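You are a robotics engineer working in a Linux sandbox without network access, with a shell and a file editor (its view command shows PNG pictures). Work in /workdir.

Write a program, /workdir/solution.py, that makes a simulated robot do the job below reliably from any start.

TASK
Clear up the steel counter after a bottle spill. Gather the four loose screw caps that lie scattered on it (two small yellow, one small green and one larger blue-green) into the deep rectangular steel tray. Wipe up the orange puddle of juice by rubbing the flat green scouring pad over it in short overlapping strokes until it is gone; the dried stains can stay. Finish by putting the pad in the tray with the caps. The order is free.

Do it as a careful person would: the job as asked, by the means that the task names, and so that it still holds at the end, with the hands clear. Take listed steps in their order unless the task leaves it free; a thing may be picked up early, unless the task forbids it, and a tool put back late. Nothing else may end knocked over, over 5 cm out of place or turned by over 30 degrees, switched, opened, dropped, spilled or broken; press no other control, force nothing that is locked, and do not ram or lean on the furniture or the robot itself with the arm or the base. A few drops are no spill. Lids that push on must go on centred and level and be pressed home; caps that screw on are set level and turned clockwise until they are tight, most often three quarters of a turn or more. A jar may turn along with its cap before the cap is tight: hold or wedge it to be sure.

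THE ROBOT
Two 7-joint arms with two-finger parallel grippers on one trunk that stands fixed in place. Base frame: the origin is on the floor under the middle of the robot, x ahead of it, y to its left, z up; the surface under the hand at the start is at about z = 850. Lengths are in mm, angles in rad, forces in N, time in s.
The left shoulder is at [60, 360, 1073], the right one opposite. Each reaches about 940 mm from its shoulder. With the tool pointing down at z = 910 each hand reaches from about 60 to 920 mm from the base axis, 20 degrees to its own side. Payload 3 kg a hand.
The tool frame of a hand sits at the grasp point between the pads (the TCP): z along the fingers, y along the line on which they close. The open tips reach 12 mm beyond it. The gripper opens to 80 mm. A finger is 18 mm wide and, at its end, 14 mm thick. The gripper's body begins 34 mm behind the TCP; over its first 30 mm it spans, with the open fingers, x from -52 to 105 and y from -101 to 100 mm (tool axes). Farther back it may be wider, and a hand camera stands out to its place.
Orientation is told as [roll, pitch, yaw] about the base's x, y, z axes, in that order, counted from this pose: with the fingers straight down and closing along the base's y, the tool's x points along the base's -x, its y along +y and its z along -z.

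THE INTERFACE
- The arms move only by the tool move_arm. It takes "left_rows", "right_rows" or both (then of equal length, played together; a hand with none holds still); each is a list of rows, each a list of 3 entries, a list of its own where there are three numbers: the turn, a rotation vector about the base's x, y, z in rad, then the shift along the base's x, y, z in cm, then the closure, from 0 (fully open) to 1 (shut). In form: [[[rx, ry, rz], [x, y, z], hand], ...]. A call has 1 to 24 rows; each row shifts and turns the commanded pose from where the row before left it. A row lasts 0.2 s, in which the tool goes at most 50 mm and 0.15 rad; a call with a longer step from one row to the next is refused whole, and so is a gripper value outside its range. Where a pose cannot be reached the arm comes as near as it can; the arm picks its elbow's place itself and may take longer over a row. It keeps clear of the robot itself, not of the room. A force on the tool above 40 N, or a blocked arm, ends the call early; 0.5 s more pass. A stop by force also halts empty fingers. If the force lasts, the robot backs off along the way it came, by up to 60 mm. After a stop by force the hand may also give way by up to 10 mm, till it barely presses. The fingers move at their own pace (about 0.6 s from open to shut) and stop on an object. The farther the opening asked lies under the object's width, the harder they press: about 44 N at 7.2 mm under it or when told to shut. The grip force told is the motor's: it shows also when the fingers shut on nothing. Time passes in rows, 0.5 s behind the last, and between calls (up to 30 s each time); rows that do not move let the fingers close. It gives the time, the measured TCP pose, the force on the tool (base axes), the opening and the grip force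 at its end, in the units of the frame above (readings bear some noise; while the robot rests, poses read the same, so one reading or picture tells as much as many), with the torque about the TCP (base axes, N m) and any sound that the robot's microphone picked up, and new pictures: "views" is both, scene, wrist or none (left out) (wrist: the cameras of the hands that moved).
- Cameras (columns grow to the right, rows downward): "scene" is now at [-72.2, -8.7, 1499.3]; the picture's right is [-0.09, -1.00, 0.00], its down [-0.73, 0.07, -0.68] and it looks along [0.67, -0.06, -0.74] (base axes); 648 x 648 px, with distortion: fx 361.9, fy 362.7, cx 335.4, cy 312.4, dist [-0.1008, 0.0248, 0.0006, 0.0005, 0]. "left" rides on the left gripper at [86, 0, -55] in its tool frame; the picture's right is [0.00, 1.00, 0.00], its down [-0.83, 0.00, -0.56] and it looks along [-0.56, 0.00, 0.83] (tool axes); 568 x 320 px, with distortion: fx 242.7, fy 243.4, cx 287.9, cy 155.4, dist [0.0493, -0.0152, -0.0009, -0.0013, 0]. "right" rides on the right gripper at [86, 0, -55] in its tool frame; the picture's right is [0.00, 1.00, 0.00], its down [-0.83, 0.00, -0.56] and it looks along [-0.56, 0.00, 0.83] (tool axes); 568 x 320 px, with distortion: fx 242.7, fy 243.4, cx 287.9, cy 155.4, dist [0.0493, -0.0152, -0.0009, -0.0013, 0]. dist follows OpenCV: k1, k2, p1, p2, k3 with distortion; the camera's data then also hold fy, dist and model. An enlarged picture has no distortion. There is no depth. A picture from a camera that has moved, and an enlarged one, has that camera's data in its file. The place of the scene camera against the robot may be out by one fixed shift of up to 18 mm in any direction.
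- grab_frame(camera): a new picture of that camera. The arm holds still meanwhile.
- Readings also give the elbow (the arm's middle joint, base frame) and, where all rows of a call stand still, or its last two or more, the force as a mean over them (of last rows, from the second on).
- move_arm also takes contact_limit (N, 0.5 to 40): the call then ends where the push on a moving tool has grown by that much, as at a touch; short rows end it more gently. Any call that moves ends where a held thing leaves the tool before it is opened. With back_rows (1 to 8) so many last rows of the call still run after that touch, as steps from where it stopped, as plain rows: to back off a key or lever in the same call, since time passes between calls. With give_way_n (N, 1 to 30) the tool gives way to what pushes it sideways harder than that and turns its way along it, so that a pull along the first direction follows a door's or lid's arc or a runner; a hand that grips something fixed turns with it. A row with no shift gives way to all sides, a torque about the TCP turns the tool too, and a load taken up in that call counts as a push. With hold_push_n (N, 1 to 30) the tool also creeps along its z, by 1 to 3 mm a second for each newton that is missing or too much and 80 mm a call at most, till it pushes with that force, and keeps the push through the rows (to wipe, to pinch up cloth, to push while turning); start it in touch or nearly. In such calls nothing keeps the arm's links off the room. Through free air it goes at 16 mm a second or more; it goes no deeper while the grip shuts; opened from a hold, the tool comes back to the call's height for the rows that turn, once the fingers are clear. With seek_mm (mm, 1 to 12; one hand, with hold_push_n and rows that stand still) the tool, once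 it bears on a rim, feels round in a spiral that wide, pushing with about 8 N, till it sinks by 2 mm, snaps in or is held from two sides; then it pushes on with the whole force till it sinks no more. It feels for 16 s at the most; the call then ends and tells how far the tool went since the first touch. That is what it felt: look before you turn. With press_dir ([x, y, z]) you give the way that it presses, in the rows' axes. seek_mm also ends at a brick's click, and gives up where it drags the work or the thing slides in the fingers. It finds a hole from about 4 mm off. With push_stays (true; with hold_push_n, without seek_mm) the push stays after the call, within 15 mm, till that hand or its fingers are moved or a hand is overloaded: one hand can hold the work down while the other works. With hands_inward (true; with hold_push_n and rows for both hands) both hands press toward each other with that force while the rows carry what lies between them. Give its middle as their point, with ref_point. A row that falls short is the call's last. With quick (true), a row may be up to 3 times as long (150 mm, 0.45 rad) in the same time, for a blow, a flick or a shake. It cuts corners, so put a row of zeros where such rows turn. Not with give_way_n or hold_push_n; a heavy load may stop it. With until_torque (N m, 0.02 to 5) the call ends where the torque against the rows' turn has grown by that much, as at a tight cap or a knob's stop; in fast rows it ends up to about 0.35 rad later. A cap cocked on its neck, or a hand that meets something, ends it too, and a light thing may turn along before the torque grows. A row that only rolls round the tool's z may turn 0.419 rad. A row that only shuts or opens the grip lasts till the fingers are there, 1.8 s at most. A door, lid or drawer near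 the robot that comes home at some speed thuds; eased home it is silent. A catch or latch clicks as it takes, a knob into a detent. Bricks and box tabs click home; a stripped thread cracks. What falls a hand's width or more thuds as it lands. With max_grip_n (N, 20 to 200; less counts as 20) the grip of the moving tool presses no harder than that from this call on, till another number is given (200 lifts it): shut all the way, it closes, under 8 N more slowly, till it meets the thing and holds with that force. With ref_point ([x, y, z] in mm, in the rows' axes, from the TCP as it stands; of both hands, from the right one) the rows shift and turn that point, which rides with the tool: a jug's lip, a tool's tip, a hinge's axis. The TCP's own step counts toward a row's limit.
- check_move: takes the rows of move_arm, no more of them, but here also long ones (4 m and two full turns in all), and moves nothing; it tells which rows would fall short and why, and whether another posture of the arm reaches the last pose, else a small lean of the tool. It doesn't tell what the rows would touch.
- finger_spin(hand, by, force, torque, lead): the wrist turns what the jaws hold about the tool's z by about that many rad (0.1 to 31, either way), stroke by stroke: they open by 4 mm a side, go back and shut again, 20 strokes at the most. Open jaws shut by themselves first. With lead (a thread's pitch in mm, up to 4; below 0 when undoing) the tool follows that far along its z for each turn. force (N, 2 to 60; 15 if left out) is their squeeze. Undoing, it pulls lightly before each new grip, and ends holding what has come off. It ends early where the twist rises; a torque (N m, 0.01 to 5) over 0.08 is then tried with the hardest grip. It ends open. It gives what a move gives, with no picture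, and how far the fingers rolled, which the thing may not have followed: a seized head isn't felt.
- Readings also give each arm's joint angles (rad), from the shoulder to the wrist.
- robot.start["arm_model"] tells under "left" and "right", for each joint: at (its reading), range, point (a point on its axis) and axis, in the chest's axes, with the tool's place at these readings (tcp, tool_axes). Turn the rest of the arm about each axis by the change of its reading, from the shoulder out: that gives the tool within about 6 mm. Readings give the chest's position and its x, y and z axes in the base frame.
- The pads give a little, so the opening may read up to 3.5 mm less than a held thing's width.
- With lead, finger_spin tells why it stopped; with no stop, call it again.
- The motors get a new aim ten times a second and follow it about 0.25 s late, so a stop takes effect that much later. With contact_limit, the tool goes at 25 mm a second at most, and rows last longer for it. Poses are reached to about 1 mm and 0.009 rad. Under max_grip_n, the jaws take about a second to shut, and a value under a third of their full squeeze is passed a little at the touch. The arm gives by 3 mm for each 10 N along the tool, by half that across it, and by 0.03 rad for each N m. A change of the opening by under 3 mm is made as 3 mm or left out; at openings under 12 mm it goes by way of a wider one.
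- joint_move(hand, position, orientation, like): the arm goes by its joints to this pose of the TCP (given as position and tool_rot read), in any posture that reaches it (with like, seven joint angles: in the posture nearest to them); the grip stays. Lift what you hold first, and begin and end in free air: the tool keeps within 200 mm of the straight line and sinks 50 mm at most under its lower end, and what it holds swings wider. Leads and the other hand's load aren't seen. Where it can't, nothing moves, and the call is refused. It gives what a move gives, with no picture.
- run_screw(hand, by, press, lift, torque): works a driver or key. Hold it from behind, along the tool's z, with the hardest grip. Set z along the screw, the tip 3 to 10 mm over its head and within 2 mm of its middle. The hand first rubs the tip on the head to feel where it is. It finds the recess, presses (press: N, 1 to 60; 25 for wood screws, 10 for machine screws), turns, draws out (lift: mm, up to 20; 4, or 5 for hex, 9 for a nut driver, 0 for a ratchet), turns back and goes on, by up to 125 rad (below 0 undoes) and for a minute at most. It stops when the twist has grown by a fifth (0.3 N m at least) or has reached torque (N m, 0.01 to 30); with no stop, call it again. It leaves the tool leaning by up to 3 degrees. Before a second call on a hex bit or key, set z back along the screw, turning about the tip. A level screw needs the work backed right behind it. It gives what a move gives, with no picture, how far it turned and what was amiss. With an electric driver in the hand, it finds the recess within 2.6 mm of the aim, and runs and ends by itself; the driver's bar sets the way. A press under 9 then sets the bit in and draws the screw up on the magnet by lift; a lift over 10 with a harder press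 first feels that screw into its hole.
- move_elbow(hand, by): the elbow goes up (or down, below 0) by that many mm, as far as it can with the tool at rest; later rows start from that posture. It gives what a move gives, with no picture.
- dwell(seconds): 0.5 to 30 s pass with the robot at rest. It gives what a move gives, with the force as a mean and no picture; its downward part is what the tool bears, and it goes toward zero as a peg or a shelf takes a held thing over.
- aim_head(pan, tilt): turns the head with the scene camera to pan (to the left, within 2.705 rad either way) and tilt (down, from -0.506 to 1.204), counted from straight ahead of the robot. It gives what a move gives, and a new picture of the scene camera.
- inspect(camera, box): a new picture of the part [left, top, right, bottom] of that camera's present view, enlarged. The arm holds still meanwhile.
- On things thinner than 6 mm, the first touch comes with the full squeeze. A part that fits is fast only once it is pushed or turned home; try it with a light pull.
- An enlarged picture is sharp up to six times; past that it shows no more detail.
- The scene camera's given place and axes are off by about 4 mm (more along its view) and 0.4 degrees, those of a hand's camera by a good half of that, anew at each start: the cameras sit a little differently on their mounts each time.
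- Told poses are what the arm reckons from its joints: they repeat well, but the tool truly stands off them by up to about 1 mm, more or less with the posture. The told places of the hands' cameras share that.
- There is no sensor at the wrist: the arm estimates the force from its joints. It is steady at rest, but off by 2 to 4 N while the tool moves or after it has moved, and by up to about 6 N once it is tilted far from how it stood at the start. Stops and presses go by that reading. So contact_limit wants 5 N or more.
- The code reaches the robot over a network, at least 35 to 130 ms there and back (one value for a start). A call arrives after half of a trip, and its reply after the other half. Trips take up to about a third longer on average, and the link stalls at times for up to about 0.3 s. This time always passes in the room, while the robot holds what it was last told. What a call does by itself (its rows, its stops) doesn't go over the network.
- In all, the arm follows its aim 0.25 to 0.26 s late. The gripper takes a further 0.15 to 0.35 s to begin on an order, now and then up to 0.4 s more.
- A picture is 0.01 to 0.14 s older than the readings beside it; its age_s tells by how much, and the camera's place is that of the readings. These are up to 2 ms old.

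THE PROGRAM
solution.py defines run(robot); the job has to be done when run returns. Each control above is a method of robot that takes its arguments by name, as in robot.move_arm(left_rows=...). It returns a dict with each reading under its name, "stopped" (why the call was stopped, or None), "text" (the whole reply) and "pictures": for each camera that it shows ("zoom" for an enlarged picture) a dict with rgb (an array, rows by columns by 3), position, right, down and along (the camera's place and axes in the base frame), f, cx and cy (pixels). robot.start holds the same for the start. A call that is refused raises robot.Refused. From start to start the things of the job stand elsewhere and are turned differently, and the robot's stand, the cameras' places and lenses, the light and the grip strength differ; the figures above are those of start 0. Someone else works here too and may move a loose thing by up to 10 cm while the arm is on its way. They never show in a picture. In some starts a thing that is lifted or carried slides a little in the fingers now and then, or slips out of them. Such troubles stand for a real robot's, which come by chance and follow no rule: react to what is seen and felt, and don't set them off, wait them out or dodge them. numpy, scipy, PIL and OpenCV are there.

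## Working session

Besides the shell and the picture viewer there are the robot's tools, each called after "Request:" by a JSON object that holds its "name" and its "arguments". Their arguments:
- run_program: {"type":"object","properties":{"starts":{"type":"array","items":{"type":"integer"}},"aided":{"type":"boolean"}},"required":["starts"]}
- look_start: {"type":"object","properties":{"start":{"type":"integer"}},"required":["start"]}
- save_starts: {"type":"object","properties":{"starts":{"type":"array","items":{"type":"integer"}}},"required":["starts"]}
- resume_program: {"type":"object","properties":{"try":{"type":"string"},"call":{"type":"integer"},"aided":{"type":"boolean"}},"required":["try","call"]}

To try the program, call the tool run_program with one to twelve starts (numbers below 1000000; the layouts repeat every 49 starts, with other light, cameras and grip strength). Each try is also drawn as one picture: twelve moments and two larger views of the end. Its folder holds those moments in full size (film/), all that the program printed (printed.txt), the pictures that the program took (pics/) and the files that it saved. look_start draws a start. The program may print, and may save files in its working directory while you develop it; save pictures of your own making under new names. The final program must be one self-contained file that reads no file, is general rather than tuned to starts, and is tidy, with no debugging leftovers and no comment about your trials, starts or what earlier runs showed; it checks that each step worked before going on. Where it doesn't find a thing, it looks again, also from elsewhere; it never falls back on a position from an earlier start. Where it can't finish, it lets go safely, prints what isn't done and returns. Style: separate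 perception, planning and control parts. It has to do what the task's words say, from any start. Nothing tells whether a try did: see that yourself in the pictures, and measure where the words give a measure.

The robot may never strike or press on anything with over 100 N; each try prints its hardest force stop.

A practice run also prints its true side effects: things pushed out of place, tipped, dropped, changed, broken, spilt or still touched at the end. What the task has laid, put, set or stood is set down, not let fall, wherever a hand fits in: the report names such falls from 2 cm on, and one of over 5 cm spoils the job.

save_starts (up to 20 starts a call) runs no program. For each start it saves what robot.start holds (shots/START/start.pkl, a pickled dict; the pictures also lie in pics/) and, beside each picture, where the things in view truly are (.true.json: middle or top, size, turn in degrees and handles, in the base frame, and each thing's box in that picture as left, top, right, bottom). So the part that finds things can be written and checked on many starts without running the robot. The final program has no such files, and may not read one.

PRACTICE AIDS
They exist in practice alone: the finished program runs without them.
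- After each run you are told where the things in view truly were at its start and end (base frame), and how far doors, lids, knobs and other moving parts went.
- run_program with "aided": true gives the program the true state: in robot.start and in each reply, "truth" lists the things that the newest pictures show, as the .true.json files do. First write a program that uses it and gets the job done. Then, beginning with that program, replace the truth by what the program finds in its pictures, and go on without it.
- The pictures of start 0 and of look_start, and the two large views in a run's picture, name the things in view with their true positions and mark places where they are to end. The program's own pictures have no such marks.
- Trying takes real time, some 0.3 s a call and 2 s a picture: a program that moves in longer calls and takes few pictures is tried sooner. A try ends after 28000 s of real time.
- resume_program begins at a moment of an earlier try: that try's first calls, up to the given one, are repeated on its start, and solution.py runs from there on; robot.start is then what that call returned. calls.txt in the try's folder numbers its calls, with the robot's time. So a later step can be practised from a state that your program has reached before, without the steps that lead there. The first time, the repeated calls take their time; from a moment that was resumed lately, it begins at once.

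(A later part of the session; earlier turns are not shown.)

View /workdir/dev/a.png

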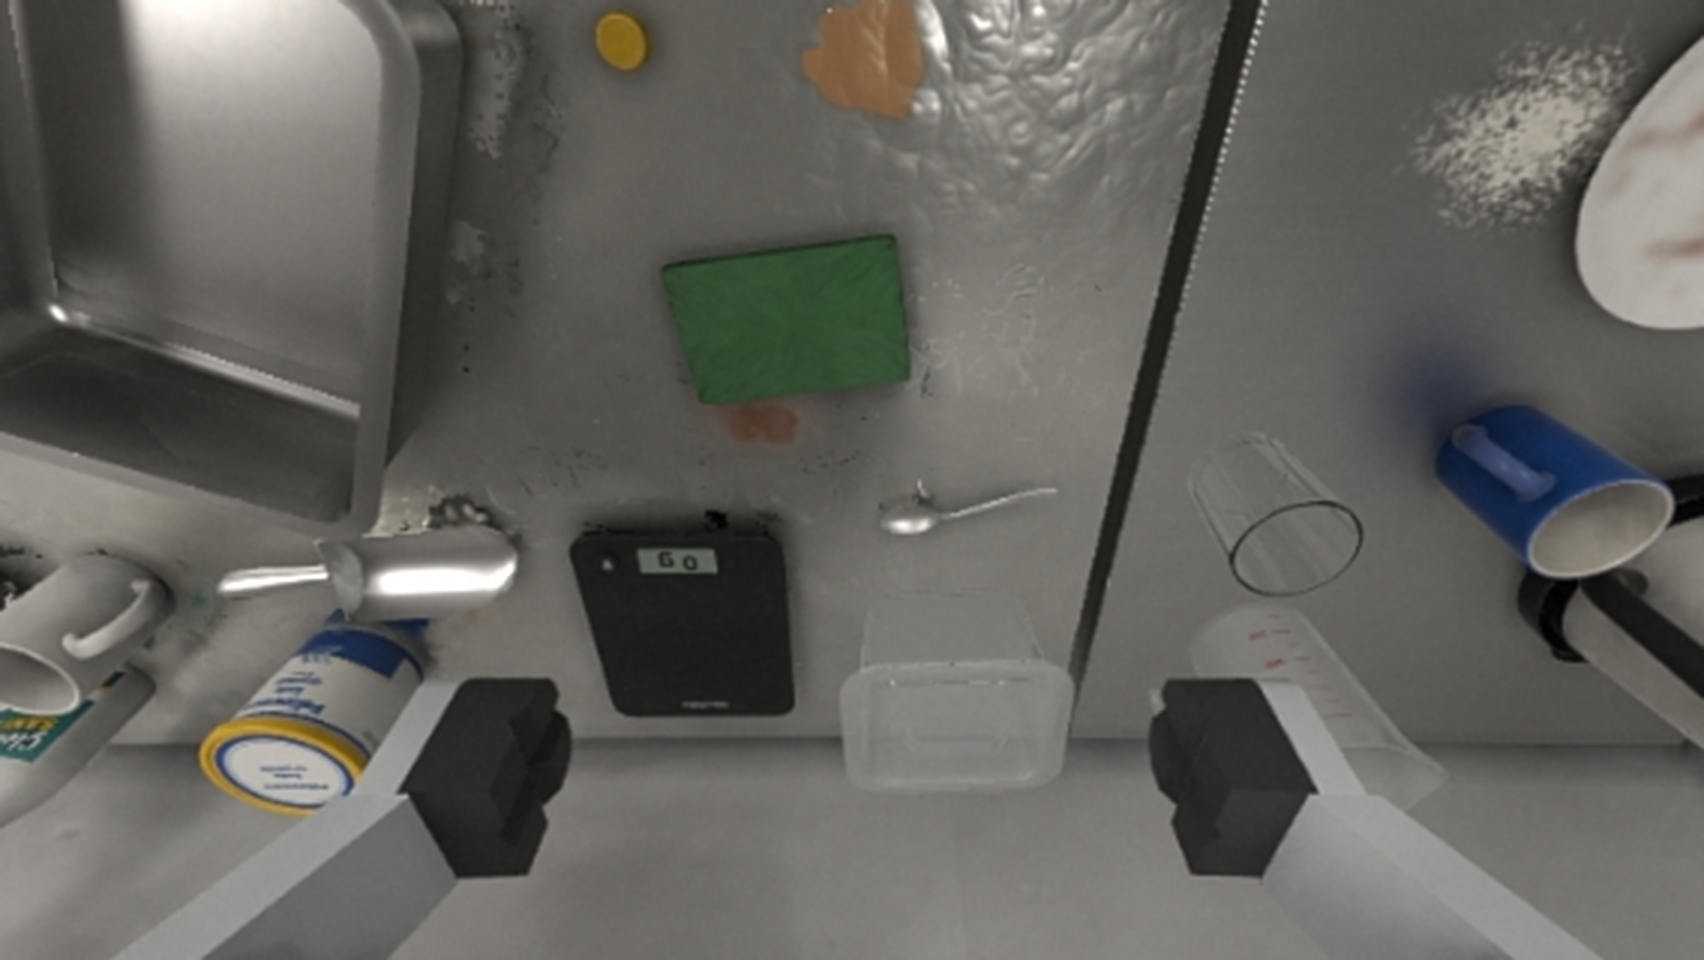

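View /workdir/dev/m1.png

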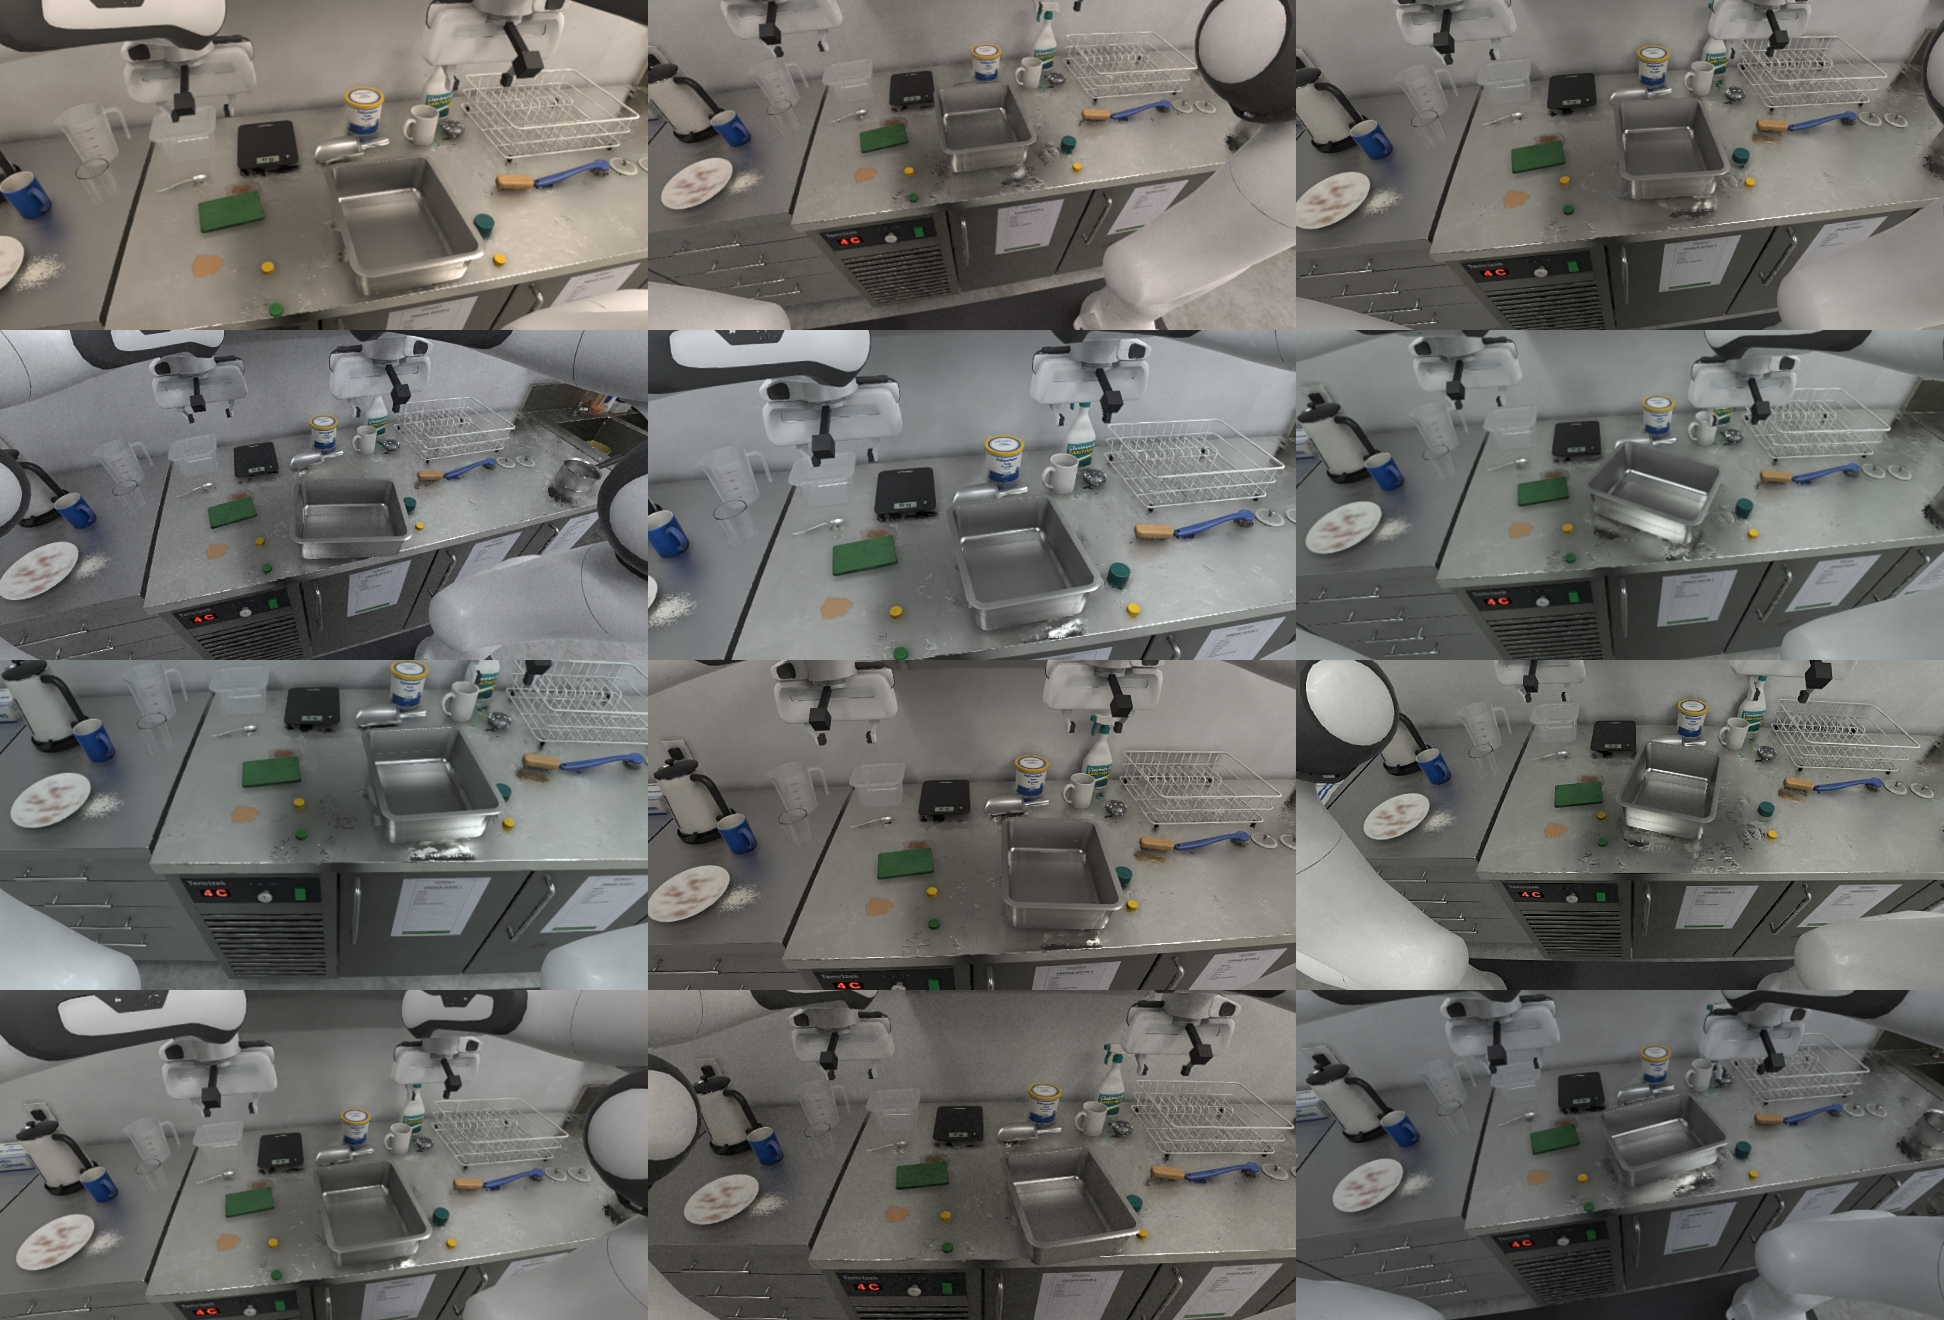

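```bash
cd /workdir; cat > dev/lib.py <<'E'
import math
import numpy as np
import cv2
from scipy.spatial.transform import Rotation as Rot
R0 = np.diag([-1.0, 1.0, -1.0])
def tool_R(yaw=0.0, pitch=0.0, roll=0.0):
    return Rot.from_euler('xyz', [roll, pitch, yaw]).as_matrix() @ R0
class Arm:
    def __init__(s, robot, side, shared):
        s.robot, s.side, s.sh, s.grip = robot, side, shared, 0.0
    @property
    def p(s): return np.array(s.sh['last'][s.side + '_position'], float)
    @property
    def R(s):
        r, p, y = s.sh['last'][s.side + '_tool_rot']; return tool_R(y, p, r)
    @property
    def F(s): return np.array(s.sh['last'][s.side + '_contact_force'], float)
    @property
    def w(s): return s.sh['last'][s.side + '_gripper_width']
    def rows(s, rows, **kw):
        r = s.robot.move_arm(**{s.side + '_rows': rows}, **kw)
        s.sh['last'] = r
        print(f"t={r['clock']:.1f} {s.side} p={s.p} rot={r[s.side+'_tool_rot']} F={s.F} M={r[s.side+'_moment']} w={s.w} g={r[s.side+'_grip_force']} stop={r['stopped']}")
        return r
    def go(s, p=None, R=None, grip=None, step=45.0, astep=0.14, **kw):
        p = s.p if p is None else np.array(p, float)
        R = s.R if R is None else R
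        if grip is not None: s.grip = grip
        d = p - s.p; rv = Rot.from_matrix(R @ s.R.T).as_rotvec()
        n = max(1, math.ceil(np.linalg.norm(d) / step), math.ceil(np.linalg.norm(rv) / astep))
        row = [(rv / n).tolist(), (d / n / 10).tolist(), s.grip]
        while n > 0:
            k = min(n, 24); n -= k
            kk = dict(kw)
            if n: kk.pop('views', None)
            r = s.rows([row] * k, **kk)
            if r['stopped']: break
        return r
    def still(s, n=1, grip=None, **kw):
        if grip is not None: s.grip = grip
        return s.rows([[[0, 0, 0], [0, 0, 0], s.grip]] * n, **kw)
def project(pic, P):
    P = np.atleast_2d(np.array(P, float)) - pic['position']
    z = P @ pic['along']; x = P @ pic['right'] / z; y = P @ pic['down'] / z
    if pic.get('dist') is not None:
        k1, k2, p1, p2, k3 = pic['dist']; r2 = x * x + y * y
        g = 1 + k1 * r2 + k2 * r2 ** 2 + k3 * r2 ** 3
        x, y = x * g + 2 * p1 * x * y + p2 * (r2 + 2 * x * x), y * g + p1 * (r2 + 2 * y * y) + 2 * p2 * x * y
    return np.stack([pic['cx'] + pic['f'] * x, pic['cy'] + pic.get('fy', pic['f']) * y], 1)
def zoom_at(robot, pic, P, half, cam='scene'):
    u, v = project(pic, P)[0]
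    H, W = pic['rgb'].shape[:2]
    u = min(max(u, half), W - half); v = min(max(v, half), H - half)
    return robot.inspect(camera=cam, box=[int(u - half), int(v - half), int(u + half), int(v + half)])
def truth(r, name):
    t = r['truth']
    if isinstance(t, dict):
        out = []
        for v in t.values():
            if isinstance(v, list): out += v
            elif isinstance(v, dict): out += v.get('things', [])
        t = out
    return [x for x in t if x['name'] == name]
E
cat > dev/e1.py <<'E'
def run(robot):
    sh = {'last': robot.start}
    print(type(robot.start['truth']), str(robot.start['truth'])[:500])
    L = Arm(robot, 'left', sh)
    scene = robot.start['pictures']['scene']
    pad = truth(robot.start, 'scouring pad')[0]
    c = np.array(pad['centre'])
    yaw = math.radians(8)
    r = L.go([c[0]-60, c[1], 1000], tool_R(yaw), grip=0.25, views='both')
    print(r['text'])
    r = L.go([c[0], c[1], 890], tool_R(yaw))
    r = L.still(3)
    r = L.go([c[0], c[1], 855], step=3, contact_limit=6, views='wrist')
    print(r['text'])
    z = zoom_at(robot, scene, c, 60)
    print({k: v for k, v in z['pictures']['zoom'].items() if k != 'rgb'}, z['pictures']['zoom']['rgb'].shape)
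    r = L.still(8, hold_push_n=10)
    print(r['text'])
    L.grip = 1.0
    r = L.still(8, hold_push_n=10, views='wrist')
    print(r['text'])
    zoom_at(robot, scene, c, 60)
    r = L.go(L.p + [0, 0, 60], step=15, views='both')
    print(truth(r, 'scouring pad'))
    zoom_at(robot, scene, c + [0, 0, 40], 60)
E
cat dev/lib.py dev/e1.py > solution.py
```

```text
(no output)
```

Request:
{"name": "run_program", "arguments": {"starts": [0], "aided": true}}

```text
start 0: the program ran to its end; ended at 17 s after 10 calls; force stops 0; side effects: scouring pad was laid on the spill, not wiped over it; picture: runs/003_start0/film.png
truly, at the start (base frame, mm): lid middle [341.0, 80.0, 855.0], turned -90.0 degrees; steel pan middle [515.0, -147.0, 900.0], turned 156.0 degrees; lid middle [371.0, -400.0, 855.0], turned -90.0 degrees; lid middle [471.0, -410.0, 861.0], turned -90.0 degrees; lid middle [441.0, 90.0, 855.0], turned -90.0 degrees; scouring pad middle [600.0, 170.0, 855.0]; sanitiser bottle trigger middle [945.0, -434.0, 1075.0], turned to -0.0 degrees (shut 0.0, open 20.0); side plate middle [900.0, -130.0, 1460.0], turned -113.0 degrees; mug middle [840.0, -460.0, 1497.0], turned -157.0 degrees; lid middle [931.0, -230.0, 956.0], turned -90.0 degrees; used mug middle [831.0, -370.0, 897.0], turned 110.0 degrees; hand scoop middle [801.0, -170.0, 871.0], turned -85.0 degrees; mug middle [960.0, -320.0, 1497.0], turned -122.0 degrees; soda crystals tub middle [931.0, -230.0, 904.0], turned -90.0 degrees; nail brush middle [581.0, -550.0, 867.0], turned -102.0 degrees
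truly, at the end (base frame, mm): lid middle [341.0, 80.0, 855.0], turned -90.0 degrees; steel pan middle [515.0, -147.0, 900.0], turned 156.0 degrees; lid middle [371.0, -400.0, 855.0], turned -90.0 degrees; lid middle [471.0, -410.0, 861.0], turned -90.0 degrees; lid middle [441.0, 90.0, 855.0], turned -90.0 degrees; scouring pad middle [601.0, 165.0, 855.0]; teaspoon middle [751.0, 300.0, 857.0], turned -80.0 degrees; kitchen scale tare button middle [795.0, 15.0, 869.0], slid to -0.0 (shut 0.0, open 2.0); kitchen scale middle [881.0, 70.0, 859.0], turned -90.0 degrees; clear tub middle [901.0, 290.0, 900.0], turned -87.0 degrees; clear tub lid middle [901.0, 290.0, 956.0], turned -87.0 degrees; fridge thermostat dial middle [306.0, 175.0, 712.0], turned to 0.0 degrees (shut -60.0, open 60.0); fridge power switch middle [314.0, 90.0, 714.0], turned to 9.0 degrees (shut -9.0, open 9.0); tumbler middle [720.0, 500.0, 896.0], turned -90.0 degrees; sanitiser bottle trigger middle [945.0, -434.0, 1075.0], turned to -0.0 degrees (shut 0.0, open 20.0); side plate middle [900.0, -130.0, 1460.0], turned -113.0 degrees
truly, parts that move: sanitiser bottle trigger turns from 0 (shut) to 20 (open) degrees: -0 at the start, -0 to -0 on the way, -0 at the end; kitchen scale tare button slides from 0 (shut) to 2 (open) mm: -0 at the start, -0 to -0 on the way, -0 at the end; fridge thermostat dial turns from -60 (shut) to 60 (open) degrees: 0 at the start, 0 to 0 on the way, 0 at the end; fridge power switch turns from -9 (shut) to 9 (open) degrees: 9 at the start, 9 to 9 on the way, 9 at the end
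36, -0.7376]), 'f': 1895.2, 'cx': 833.5, 'cy': 423.0, 'age_s': 0.076} (648, 648, 3)
t=9.0 left p=[601.2 169.1 867.6] rot=[-0.002, -0.005, 0.139] F=[0.9 0.  9.9] M=[0.01, 0.21, 0.03] w=60.0 g=0.0 stop=None
clock: 9.0
left_position: [601.2, 169.1, 867.6]
left_tool_rot: [-0.002, -0.005, 0.139]
left_contact_force: [0.9, 0.0, 9.9]
left_mean force: [0.6, -0.68, 8.07]
left_moment: [0.01, 0.21, 0.03]
left_gripper_width: 60.0
left_grip_force: 0.0
left_joint angles: [0.159, 0.384, 0.18, 2.136, -0.115, 0.627, 0.559]
left_elbow: [249.0, 314.8, 1336.1]
right_position: [642.6, -275.7, 1218.0]
right_tool_rot: [0.0, 0.0, 0.0]
right_contact_force: [0.2, -1.2, -0.3]
right_mean force: [0.05, -1.25, -0.21]
right_moment: [0.06, -0.07, 0.04]
right_gripper_width: 80.0
right_grip_force: 0.1
right_joint angles: [0.094, 0.091, 0.052, 1.58, -0.005, 1.473, 0.147]
right_elbow: [170.0, -345.1, 1379.8]
left joints allow a turn about the tool's z of: [4.712, -2.269]
chest position: [-0.3, 0.0, 1073.0]
chest axes: [[1.0, 0.0, 0.0002], [0.0, 1.0, 0.0001], [-0.0002, -0.0001, 1.0]]
head pan, tilt: [-0.094, 0.829]
t=16.1 left p=[601.7 169.2 868.6] rot=[-0.009, -0.009, 0.141] F=[ 1.7  0.  10.4] M=[0.02, 0.04, 0.04] w=6.0 g=5.4 stop=None
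clock: 16.1
left_position: [601.7, 169.2, 868.6]
left_tool_rot: [-0.009, -0.009, 0.141]
left_contact_force: [1.7, 0.0, 10.4]
left_mean force: [0.52, -0.33, 10.04]
left_moment: [0.02, 0.04, 0.04]
left_gripper_width: 6.0
left_grip_force: 5.4
left_joint angles: [0.155, 0.38, 0.182, 2.14, -0.108, 0.62, 0.553]
left_elbow: [247.9, 316.0, 1336.0]
right_position: [642.6, -275.7, 1218.0]
right_tool_rot: [0.0, 0.0, 0.0]
right_contact_force: [0.0, -1.4, -0.2]
right_mean force: [0.06, -1.3, -0.18]
right_moment: [0.08, -0.09, 0.04]
right_gripper_width: 80.0
right_grip_force: 0.0
right_joint angles: [0.094, 0.091, 0.052, 1.58, -0.005, 1.473, 0.147]
right_elbow: [170.0, -345.1, 1379.8]
left joints allow a turn about the tool's z of: [4.712, -2.269]
chest position: [-0.3, 0.0, 1073.0]
chest axes: [[1.0, 0.0, 0.0002], [0.0, 1.0, 0.0], [-0.0002, 0.0, 1.0]]
head pan, tilt: [-0.094, 0.829]
t=17.3 left p=[600.3 169.9 897.2] rot=[-0.005, 0.005, 0.141] F=[1.8 0.  0.7] M=[0.0, 0.12, -0.16] w=0.0 g=32.6 stop=stopped in row 3 (left hand): the held thing left the tool; the commanded pose is now the measured one
[{'name': 'scouring pad', 'centre': [601.0, 165.0, 855.0], 'corners': [[658.0, 98.0, 855.0], [641.0, 244.0, 855.0], [545.0, 232.0, 855.0], [562.0, 87.0, 855.0]], 'top_z': 859.0}]
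```

```bash
cd /workdir; ls runs/*/ runs/003_start0/pics; cat runs/003_start0/calls.txt | cut -c1-200; grep -E "^t=|class" runs/003_start0/printed.txt | cut -c1-600; cat > dev/mont.py <<'E'
import sys
from PIL import Image, ImageDraw
out=sys.argv[1]; cols=int(sys.argv[2]); w=int(sys.argv[3]); fs=sys.argv[4:]
ims=[]
for f in fs:
    im=Image.open(f).convert('RGB'); im=im.resize((w,int(im.height*w/im.width)),Image.LANCZOS)
    ImageDraw.Draw(im).text((3,3),f.replace('runs/','').replace('pics/',''),fill=(255,255,0)); ims.append(im)
rows=[ims[i:i+cols] for i in range(0,len(ims),cols)]
H=sum(max(i.height for i in r) for r in rows)
M=Image.new('RGB',(w*cols,H)); y=0
for r in rows:
    for k,i in enumerate(r): M.paste(i,(k*w,y))
    y+=max(i.height for i in r)
M.save(out)
E
python3 dev/mont.py dev/a.png 3 600 runs/003_start0/pics/*zoom*.png runs/003_start0/pics/00[1-9]*left*.png runs/003_start0/pics/01*left*.png
```

```text
runs/003_start0/:
calls.txt
film
film.png
pics
printed.txt
solution.py

runs/003_start0/pics:
000_left.json
000_left.png
000_right.json
000_right.png
000_scene.json
000_scene.png
001_left.json
001_left.png
001_scene.json
001_scene.png
004_left.json
004_left.png
005_zoom.json
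005_zoom.png
008_left.json
008_left.png
010_zoom.json
010_zoom.png
011_left.json
011_left.png
011_scene.json
011_scene.png
012_zoom.json
012_zoom.png
1 1.8 s move_arm
2 3.0 s move_arm
3 4.3 s move_arm
4 6.7 s move_arm
5 6.8 s inspect
6 9.0 s move_arm
7 16.1 s move_arm
8 16.2 s inspect
9 17.3 s move_arm
10 17.4 s inspect
<class 'list'> [{'name': 'lid', 'centre': [341.0, 80.0, 855.0], 'size': [27.0, 27.0, 11.0], 'yaw': -90.0, 'tilt': 0, 'foot_top_z': [850.0, 861.0]}, {'name': 'steel pan', 'centre': [515.0, -147.0, 900.0], 'size': [325.0, 265.0, 100.0], 'yaw': 156.0, 'tilt': 0, 'foot_top_z': [850.0, 950.0]}, {'name': 'lid', 'centre': [371.0, -400.0, 855.0], 'size': [27.0, 27.0, 11.0], 'yaw': -90.0, 'tilt': 0, 'foot_top_z': [850.0, 861.0]}, {'name': 'lid', 'centre': [471.0, -410.0, 861.0], 'size': [48.0, 48.0, 22.0], 'yaw': -90.0
t=1.8 left p=[ 540.1  169.3 1000.6] rot=[0.002, 0.0, 0.141] F=[-0.4 -0.5 -0.8] M=[0.0, 0.03, 0.08] w=60.0 g=0.1 stop=None
t=3.0 left p=[599.4 170.5 889.6] rot=[0.0, 0.002, 0.14] F=[ 0.2 -1.8 -1.2] M=[0.16, 0.05, 0.0] w=60.0 g=0.1 stop=None
t=4.3 left p=[599.4 170.8 889.2] rot=[0.0, -0.002, 0.14] F=[ 0.  -1.1 -1.1] M=[0.08, -0.01, -0.06] w=60.0 g=0.0 stop=None
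t=6.7 left p=[600.4 169.4 870.5] rot=[0.0, -0.002, 0.14] F=[ 1.5 -1.2  3.1] M=[0.05, 0.15, -0.04] w=60.0 g=0.2 stop=stopped in row 9 (left hand): the force on the tool changed by as much as was asked; the commanded pose now lies on the row's line, as far along as the tool got
t=9.0 left p=[601.2 169.1 867.6] rot=[-0.002, -0.005, 0.139] F=[0.9 0.  9.9] M=[0.01, 0.21, 0.03] w=60.0 g=0.0 stop=None
t=16.1 left p=[601.7 169.2 868.6] rot=[-0.009, -0.009, 0.141] F=[ 1.7  0.  10.4] M=[0.02, 0.04, 0.04] w=6.0 g=5.4 stop=None
t=17.3 left p=[600.3 169.9 897.2] rot=[-0.005, 0.005, 0.141] F=[1.8 0.  0.7] M=[0.0, 0.12, -0.16] w=0.0 g=32.6 stop=stopped in row 3 (left hand): the held thing left the tool; the commanded pose is now the measured one
```

View /workdir/dev/a.png

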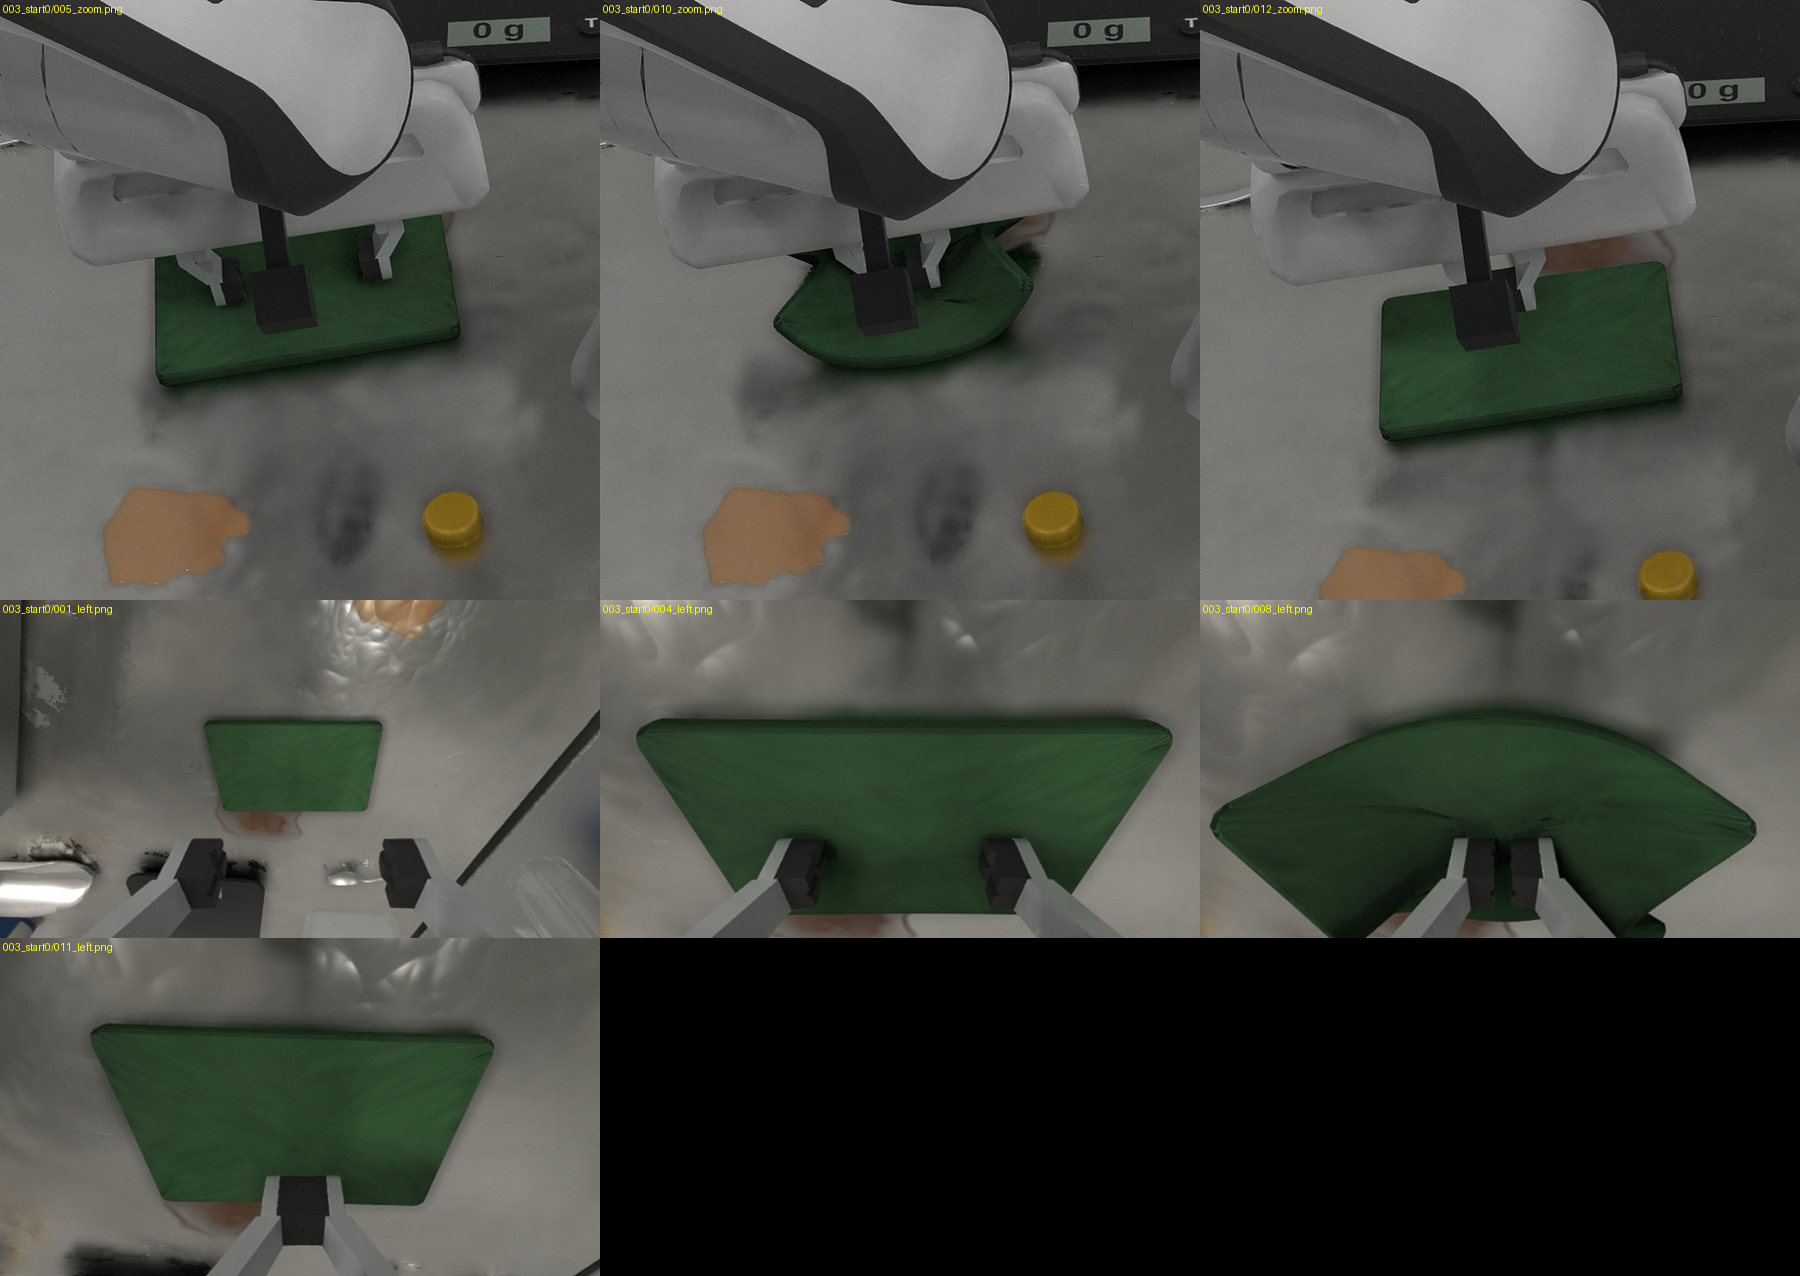

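```bash
cd /workdir; cat > dev/e2.py <<'E'
def pad_frame(r):
    pad = truth(r, 'scouring pad')[0]
    k = np.array(pad['corners']); c = k.mean(0)
    a = (k[1] - k[0] + k[2] - k[3]); a[2] = 0; a /= np.linalg.norm(a)
    if a[1] < 0: a = -a
    b = np.array([a[1], -a[0], 0])
    print('PAD', pad)
    return c, a, b
def attempt(robot, L, scene, name, off, close_dir_deg, roll, opening, push, zfix=None):
    print('=====', name)
    r = L.go([560, 170, 1000], tool_R(0), grip=0.0, views='wrist')
    c, a, b = pad_frame(r)
    yaw = math.atan2(a[1], a[0]) - math.pi / 2 + math.radians(close_dir_deg)
    p = c + a * off[0] + b * off[1]
    R = tool_R(yaw, 0, math.radians(roll))
    L.go([p[0], p[1], 890], R, grip=1 - opening / 80)
    L.go([p[0], p[1], 855], R, step=3, contact_limit=5)
    if push:
        L.still(6, hold_push_n=push)
        L.still(6, grip=1.0, hold_push_n=push)
        L.still(6, hold_push_n=push, views='wrist')
    else:
        L.go(L.p + [0, 0, 1.5])
        L.still(8, grip=1.0, views='wrist')
    zoom_at(robot, scene, c, 60)
    r = L.go(L.p + [0, 0, 80], step=10, views='wrist')
    print(truth(r, 'scouring pad'))
    L.still(10, views='wrist')
    zoom_at(robot, scene, c + [0, 0, 40], 60)
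    L.go([L.p[0], L.p[1], 885], step=15)
    L.still(5, grip=0.0)
    L.go(L.p + [0, 0, 80])
def run(robot):
    sh = {'last': robot.start}
    L = Arm(robot, 'left', sh)
    scene = robot.start['pictures']['scene']
    attempt(robot, L, scene, 'mid long 80 5N', (0, 0), 0, 0, 80, 5)
    attempt(robot, L, scene, 'mid short 70 10N', (0, 0), -90, 0, 70, 10)
    attempt(robot, L, scene, 'edge long', (73 - 25, 0), 0, -6, 70, 8)
    attempt(robot, L, scene, 'corner', (73 - 18, -48 + 18), -45, 0, 80, 0)
E
cat dev/lib.py dev/e2.py > solution.py
```

```text
(no output)
```

Request:
{"name": "run_program", "arguments": {"starts": [0], "aided": true}}

```text
start 0: the program ran to its end; ended at 103 s after 51 calls; force stops 0; side effects: scouring pad was laid on the spill, not wiped over it; picture: runs/004_start0/film.png
truly, at the start (base frame, mm): lid middle [341.0, 80.0, 855.0], turned -90.0 degrees; steel pan middle [515.0, -147.0, 900.0], turned 156.0 degrees; lid middle [371.0, -400.0, 855.0], turned -90.0 degrees; lid middle [471.0, -410.0, 861.0], turned -90.0 degrees; lid middle [441.0, 90.0, 855.0], turned -90.0 degrees; scouring pad middle [600.0, 170.0, 855.0]; sanitiser bottle trigger middle [945.0, -434.0, 1075.0], turned to -0.0 degrees (shut 0.0, open 20.0); side plate middle [900.0, -130.0, 1460.0], turned -113.0 degrees; mug middle [840.0, -460.0, 1497.0], turned -157.0 degrees; lid middle [931.0, -230.0, 956.0], turned -90.0 degrees; used mug middle [831.0, -370.0, 897.0], turned 110.0 degrees; hand scoop middle [801.0, -170.0, 871.0], turned -85.0 degrees; mug middle [960.0, -320.0, 1497.0], turned -122.0 degrees; soda crystals tub middle [931.0, -230.0, 904.0], turned -90.0 degrees; nail brush middle [581.0, -550.0, 867.0], turned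 -102.0 degrees
truly, at the end (base frame, mm): lid middle [341.0, 80.0, 855.0], turned -90.0 degrees; steel pan middle [515.0, -147.0, 900.0], turned 156.0 degrees; lid middle [371.0, -400.0, 855.0], turned -90.0 degrees; lid middle [471.0, -410.0, 861.0], turned -90.0 degrees; lid middle [441.0, 90.0, 855.0], turned -90.0 degrees; scouring pad middle [605.0, 147.0, 855.0]; teaspoon middle [751.0, 300.0, 857.0], turned -80.0 degrees; kitchen scale tare button middle [795.0, 15.0, 869.0], slid to -0.0 (shut 0.0, open 2.0); clear tub lid middle [901.0, 290.0, 956.0], turned -87.0 degrees; tumbler middle [720.0, 500.0, 896.0], turned -90.0 degrees; clear tub middle [901.0, 290.0, 900.0], turned -87.0 degrees; kitchen scale middle [881.0, 70.0, 859.0], turned -90.0 degrees; fridge thermostat dial middle [306.0, 175.0, 712.0], turned to 0.0 degrees (shut -60.0, open 60.0); sanitiser bottle trigger middle [945.0, -434.0, 1075.0], turned to -0.0 degrees (shut 0.0, open 20.0); fridge power switch middle [314.0, 90.0, 714.0], turned to 9.0 degrees (shut -9.0, open 9.0); side plate middle [900.0, -130.0, 1460.0], turned -113.0 degrees
truly, parts that move: sanitiser bottle trigger turns from 0 (shut) to 20 (open) degrees: -0 at the start, -0 to -0 on the way, -0 at the end; kitchen scale tare button slides from 0 (shut) to 2 (open) mm: -0 at the start, -0 to -0 on the way, -0 at the end; fridge thermostat dial turns from -60 (shut) to 60 (open) degrees: 0 at the start, 0 to 0 on the way, 0 at the end; fridge power switch turns from -9 (shut) to 9 (open) degrees: 9 at the start, 9 to 9 on the way, 9 at the end
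23] w=7.2 g=6.5 stop=None
[{'name': 'scouring pad', 'centre': [596.0, 198.0, 910.0], 'corners': [[648.0, 166.0, 857.0], [628.0, 248.0, 937.0], [552.0, 237.0, 941.0], [552.0, 155.0, 857.0]], 'top_z': 959.0}]
t=74.4 left p=[594.  213.1 940.6] rot=[-0.103, -0.007, 0.141] F=[ 0.4 -1.2 -1.1] M=[0.17, -0.07, -0.23] w=7.2 g=5.9 stop=None
t=75.9 left p=[594.5 212.3 885.3] rot=[-0.103, -0.007, 0.141] F=[ 0.3 -0.4 -0.3] M=[0.11, -0.22, 0.19] w=7.2 g=5.8 stop=None
t=78.9 left p=[594.2 212.6 885.1] rot=[-0.103, -0.007, 0.14] F=[0.9 0.6 0.3] M=[0.07, -0.19, 0.14] w=80.0 g=0.0 stop=None
t=80.0 left p=[594.1 213.1 964.7] rot=[-0.103, -0.007, 0.141] F=[-0.1 -0.9  0. ] M=[0.07, -0.08, -0.04] w=80.0 g=0.0 stop=None
===== corner
t=81.0 left p=[559.5 169.8 999.7] rot=[-0.002, 0.003, 0.001] F=[ 2.3  0.3 -1. ] M=[-0.13, 0.47, -0.17] w=80.0 g=0.1 stop=None
PAD {'name': 'scouring pad', 'centre': [602.0, 149.0, 855.0], 'corners': [[659.0, 82.0, 855.0], [641.0, 227.0, 855.0], [545.0, 215.0, 855.0], [564.0, 70.0, 855.0]], 'top_z': 859.0}
t=82.6 left p=[565.6 198.9 890.9] rot=[0.002, -0.002, -0.662] F=[-0.4 -1.1  1.1] M=[-0.13, -0.05, 0.05] w=80.0 g=0.1 stop=None
t=85.5 left p=[565.9 198.7 862.1] rot=[0.002, -0.002, -0.658] F=[ 1.6 -1.6  0.2] M=[0.19, 0.21, 0.09] w=80.0 g=0.1 stop=stopped in row 11 (left hand): the force on the tool changed by as much as was asked; the commanded pose now lies on the row's line, as far along as the tool got
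t=86.3 left p=[565.7 198.9 863.6] rot=[0.002, -0.002, -0.658] F=[ 1.4 -0.4 -0.7] M=[0.04, 0.15, -0.02] w=80.0 g=0.0 stop=None
t=93.3 left p=[565.8 198.9 863.8] rot=[-0.002, 0.004, -0.658] F=[ 1.1 -0.3 -0.7] M=[-0.07, 0.05, -0.13] w=4.4 g=13.1 stop=None
t=95.8 left p=[566.1 199.  943.9] rot=[-0.002, 0.004, -0.658] F=[ 0.6 -1.6 -0.5] M=[0.12, 0.07, -0.06] w=4.4 g=13.0 stop=None
[{'name': 'scouring pad', 'centre': [606.0, 156.0, 938.0], 'corners': [[668.0, 97.0, 933.0], [623.0, 213.0, 923.0], [543.0, 216.0, 945.0], [583.0, 99.0, 891.0]], 'top_z': 969.0}]
t=98.4 left p=[566.1 199.  943.8] rot=[-0.002, 0.004, -0.658] F=[ 0.7 -1.5 -0.6] M=[0.11, 0.08, -0.07] w=4.4 g=13.7 stop=None
t=100.0 left p=[566.3 198.9 884.5] rot=[-0.002, 0.005, -0.658] F=[ 1.  -1.   0.3] M=[0.07, 0.03, 0.07] w=4.4 g=13.2 stop=None
t=102.4 left p=[566.1 199.1 884.3] rot=[-0.002, 0.005, -0.658] F=[ 2.1 -1.5  1. ] M=[0.12, 0.12, 0.09] w=79.6 g=0.0 stop=None
t=103.4 left p=[566.5 199.4 964.6] rot=[-0.002, 0.004, -0.658] F=[ 0.1 -0.8 -2. ] M=[0.04, -0.11, -0.13] w=79.6 g=0.0 stop=None
```

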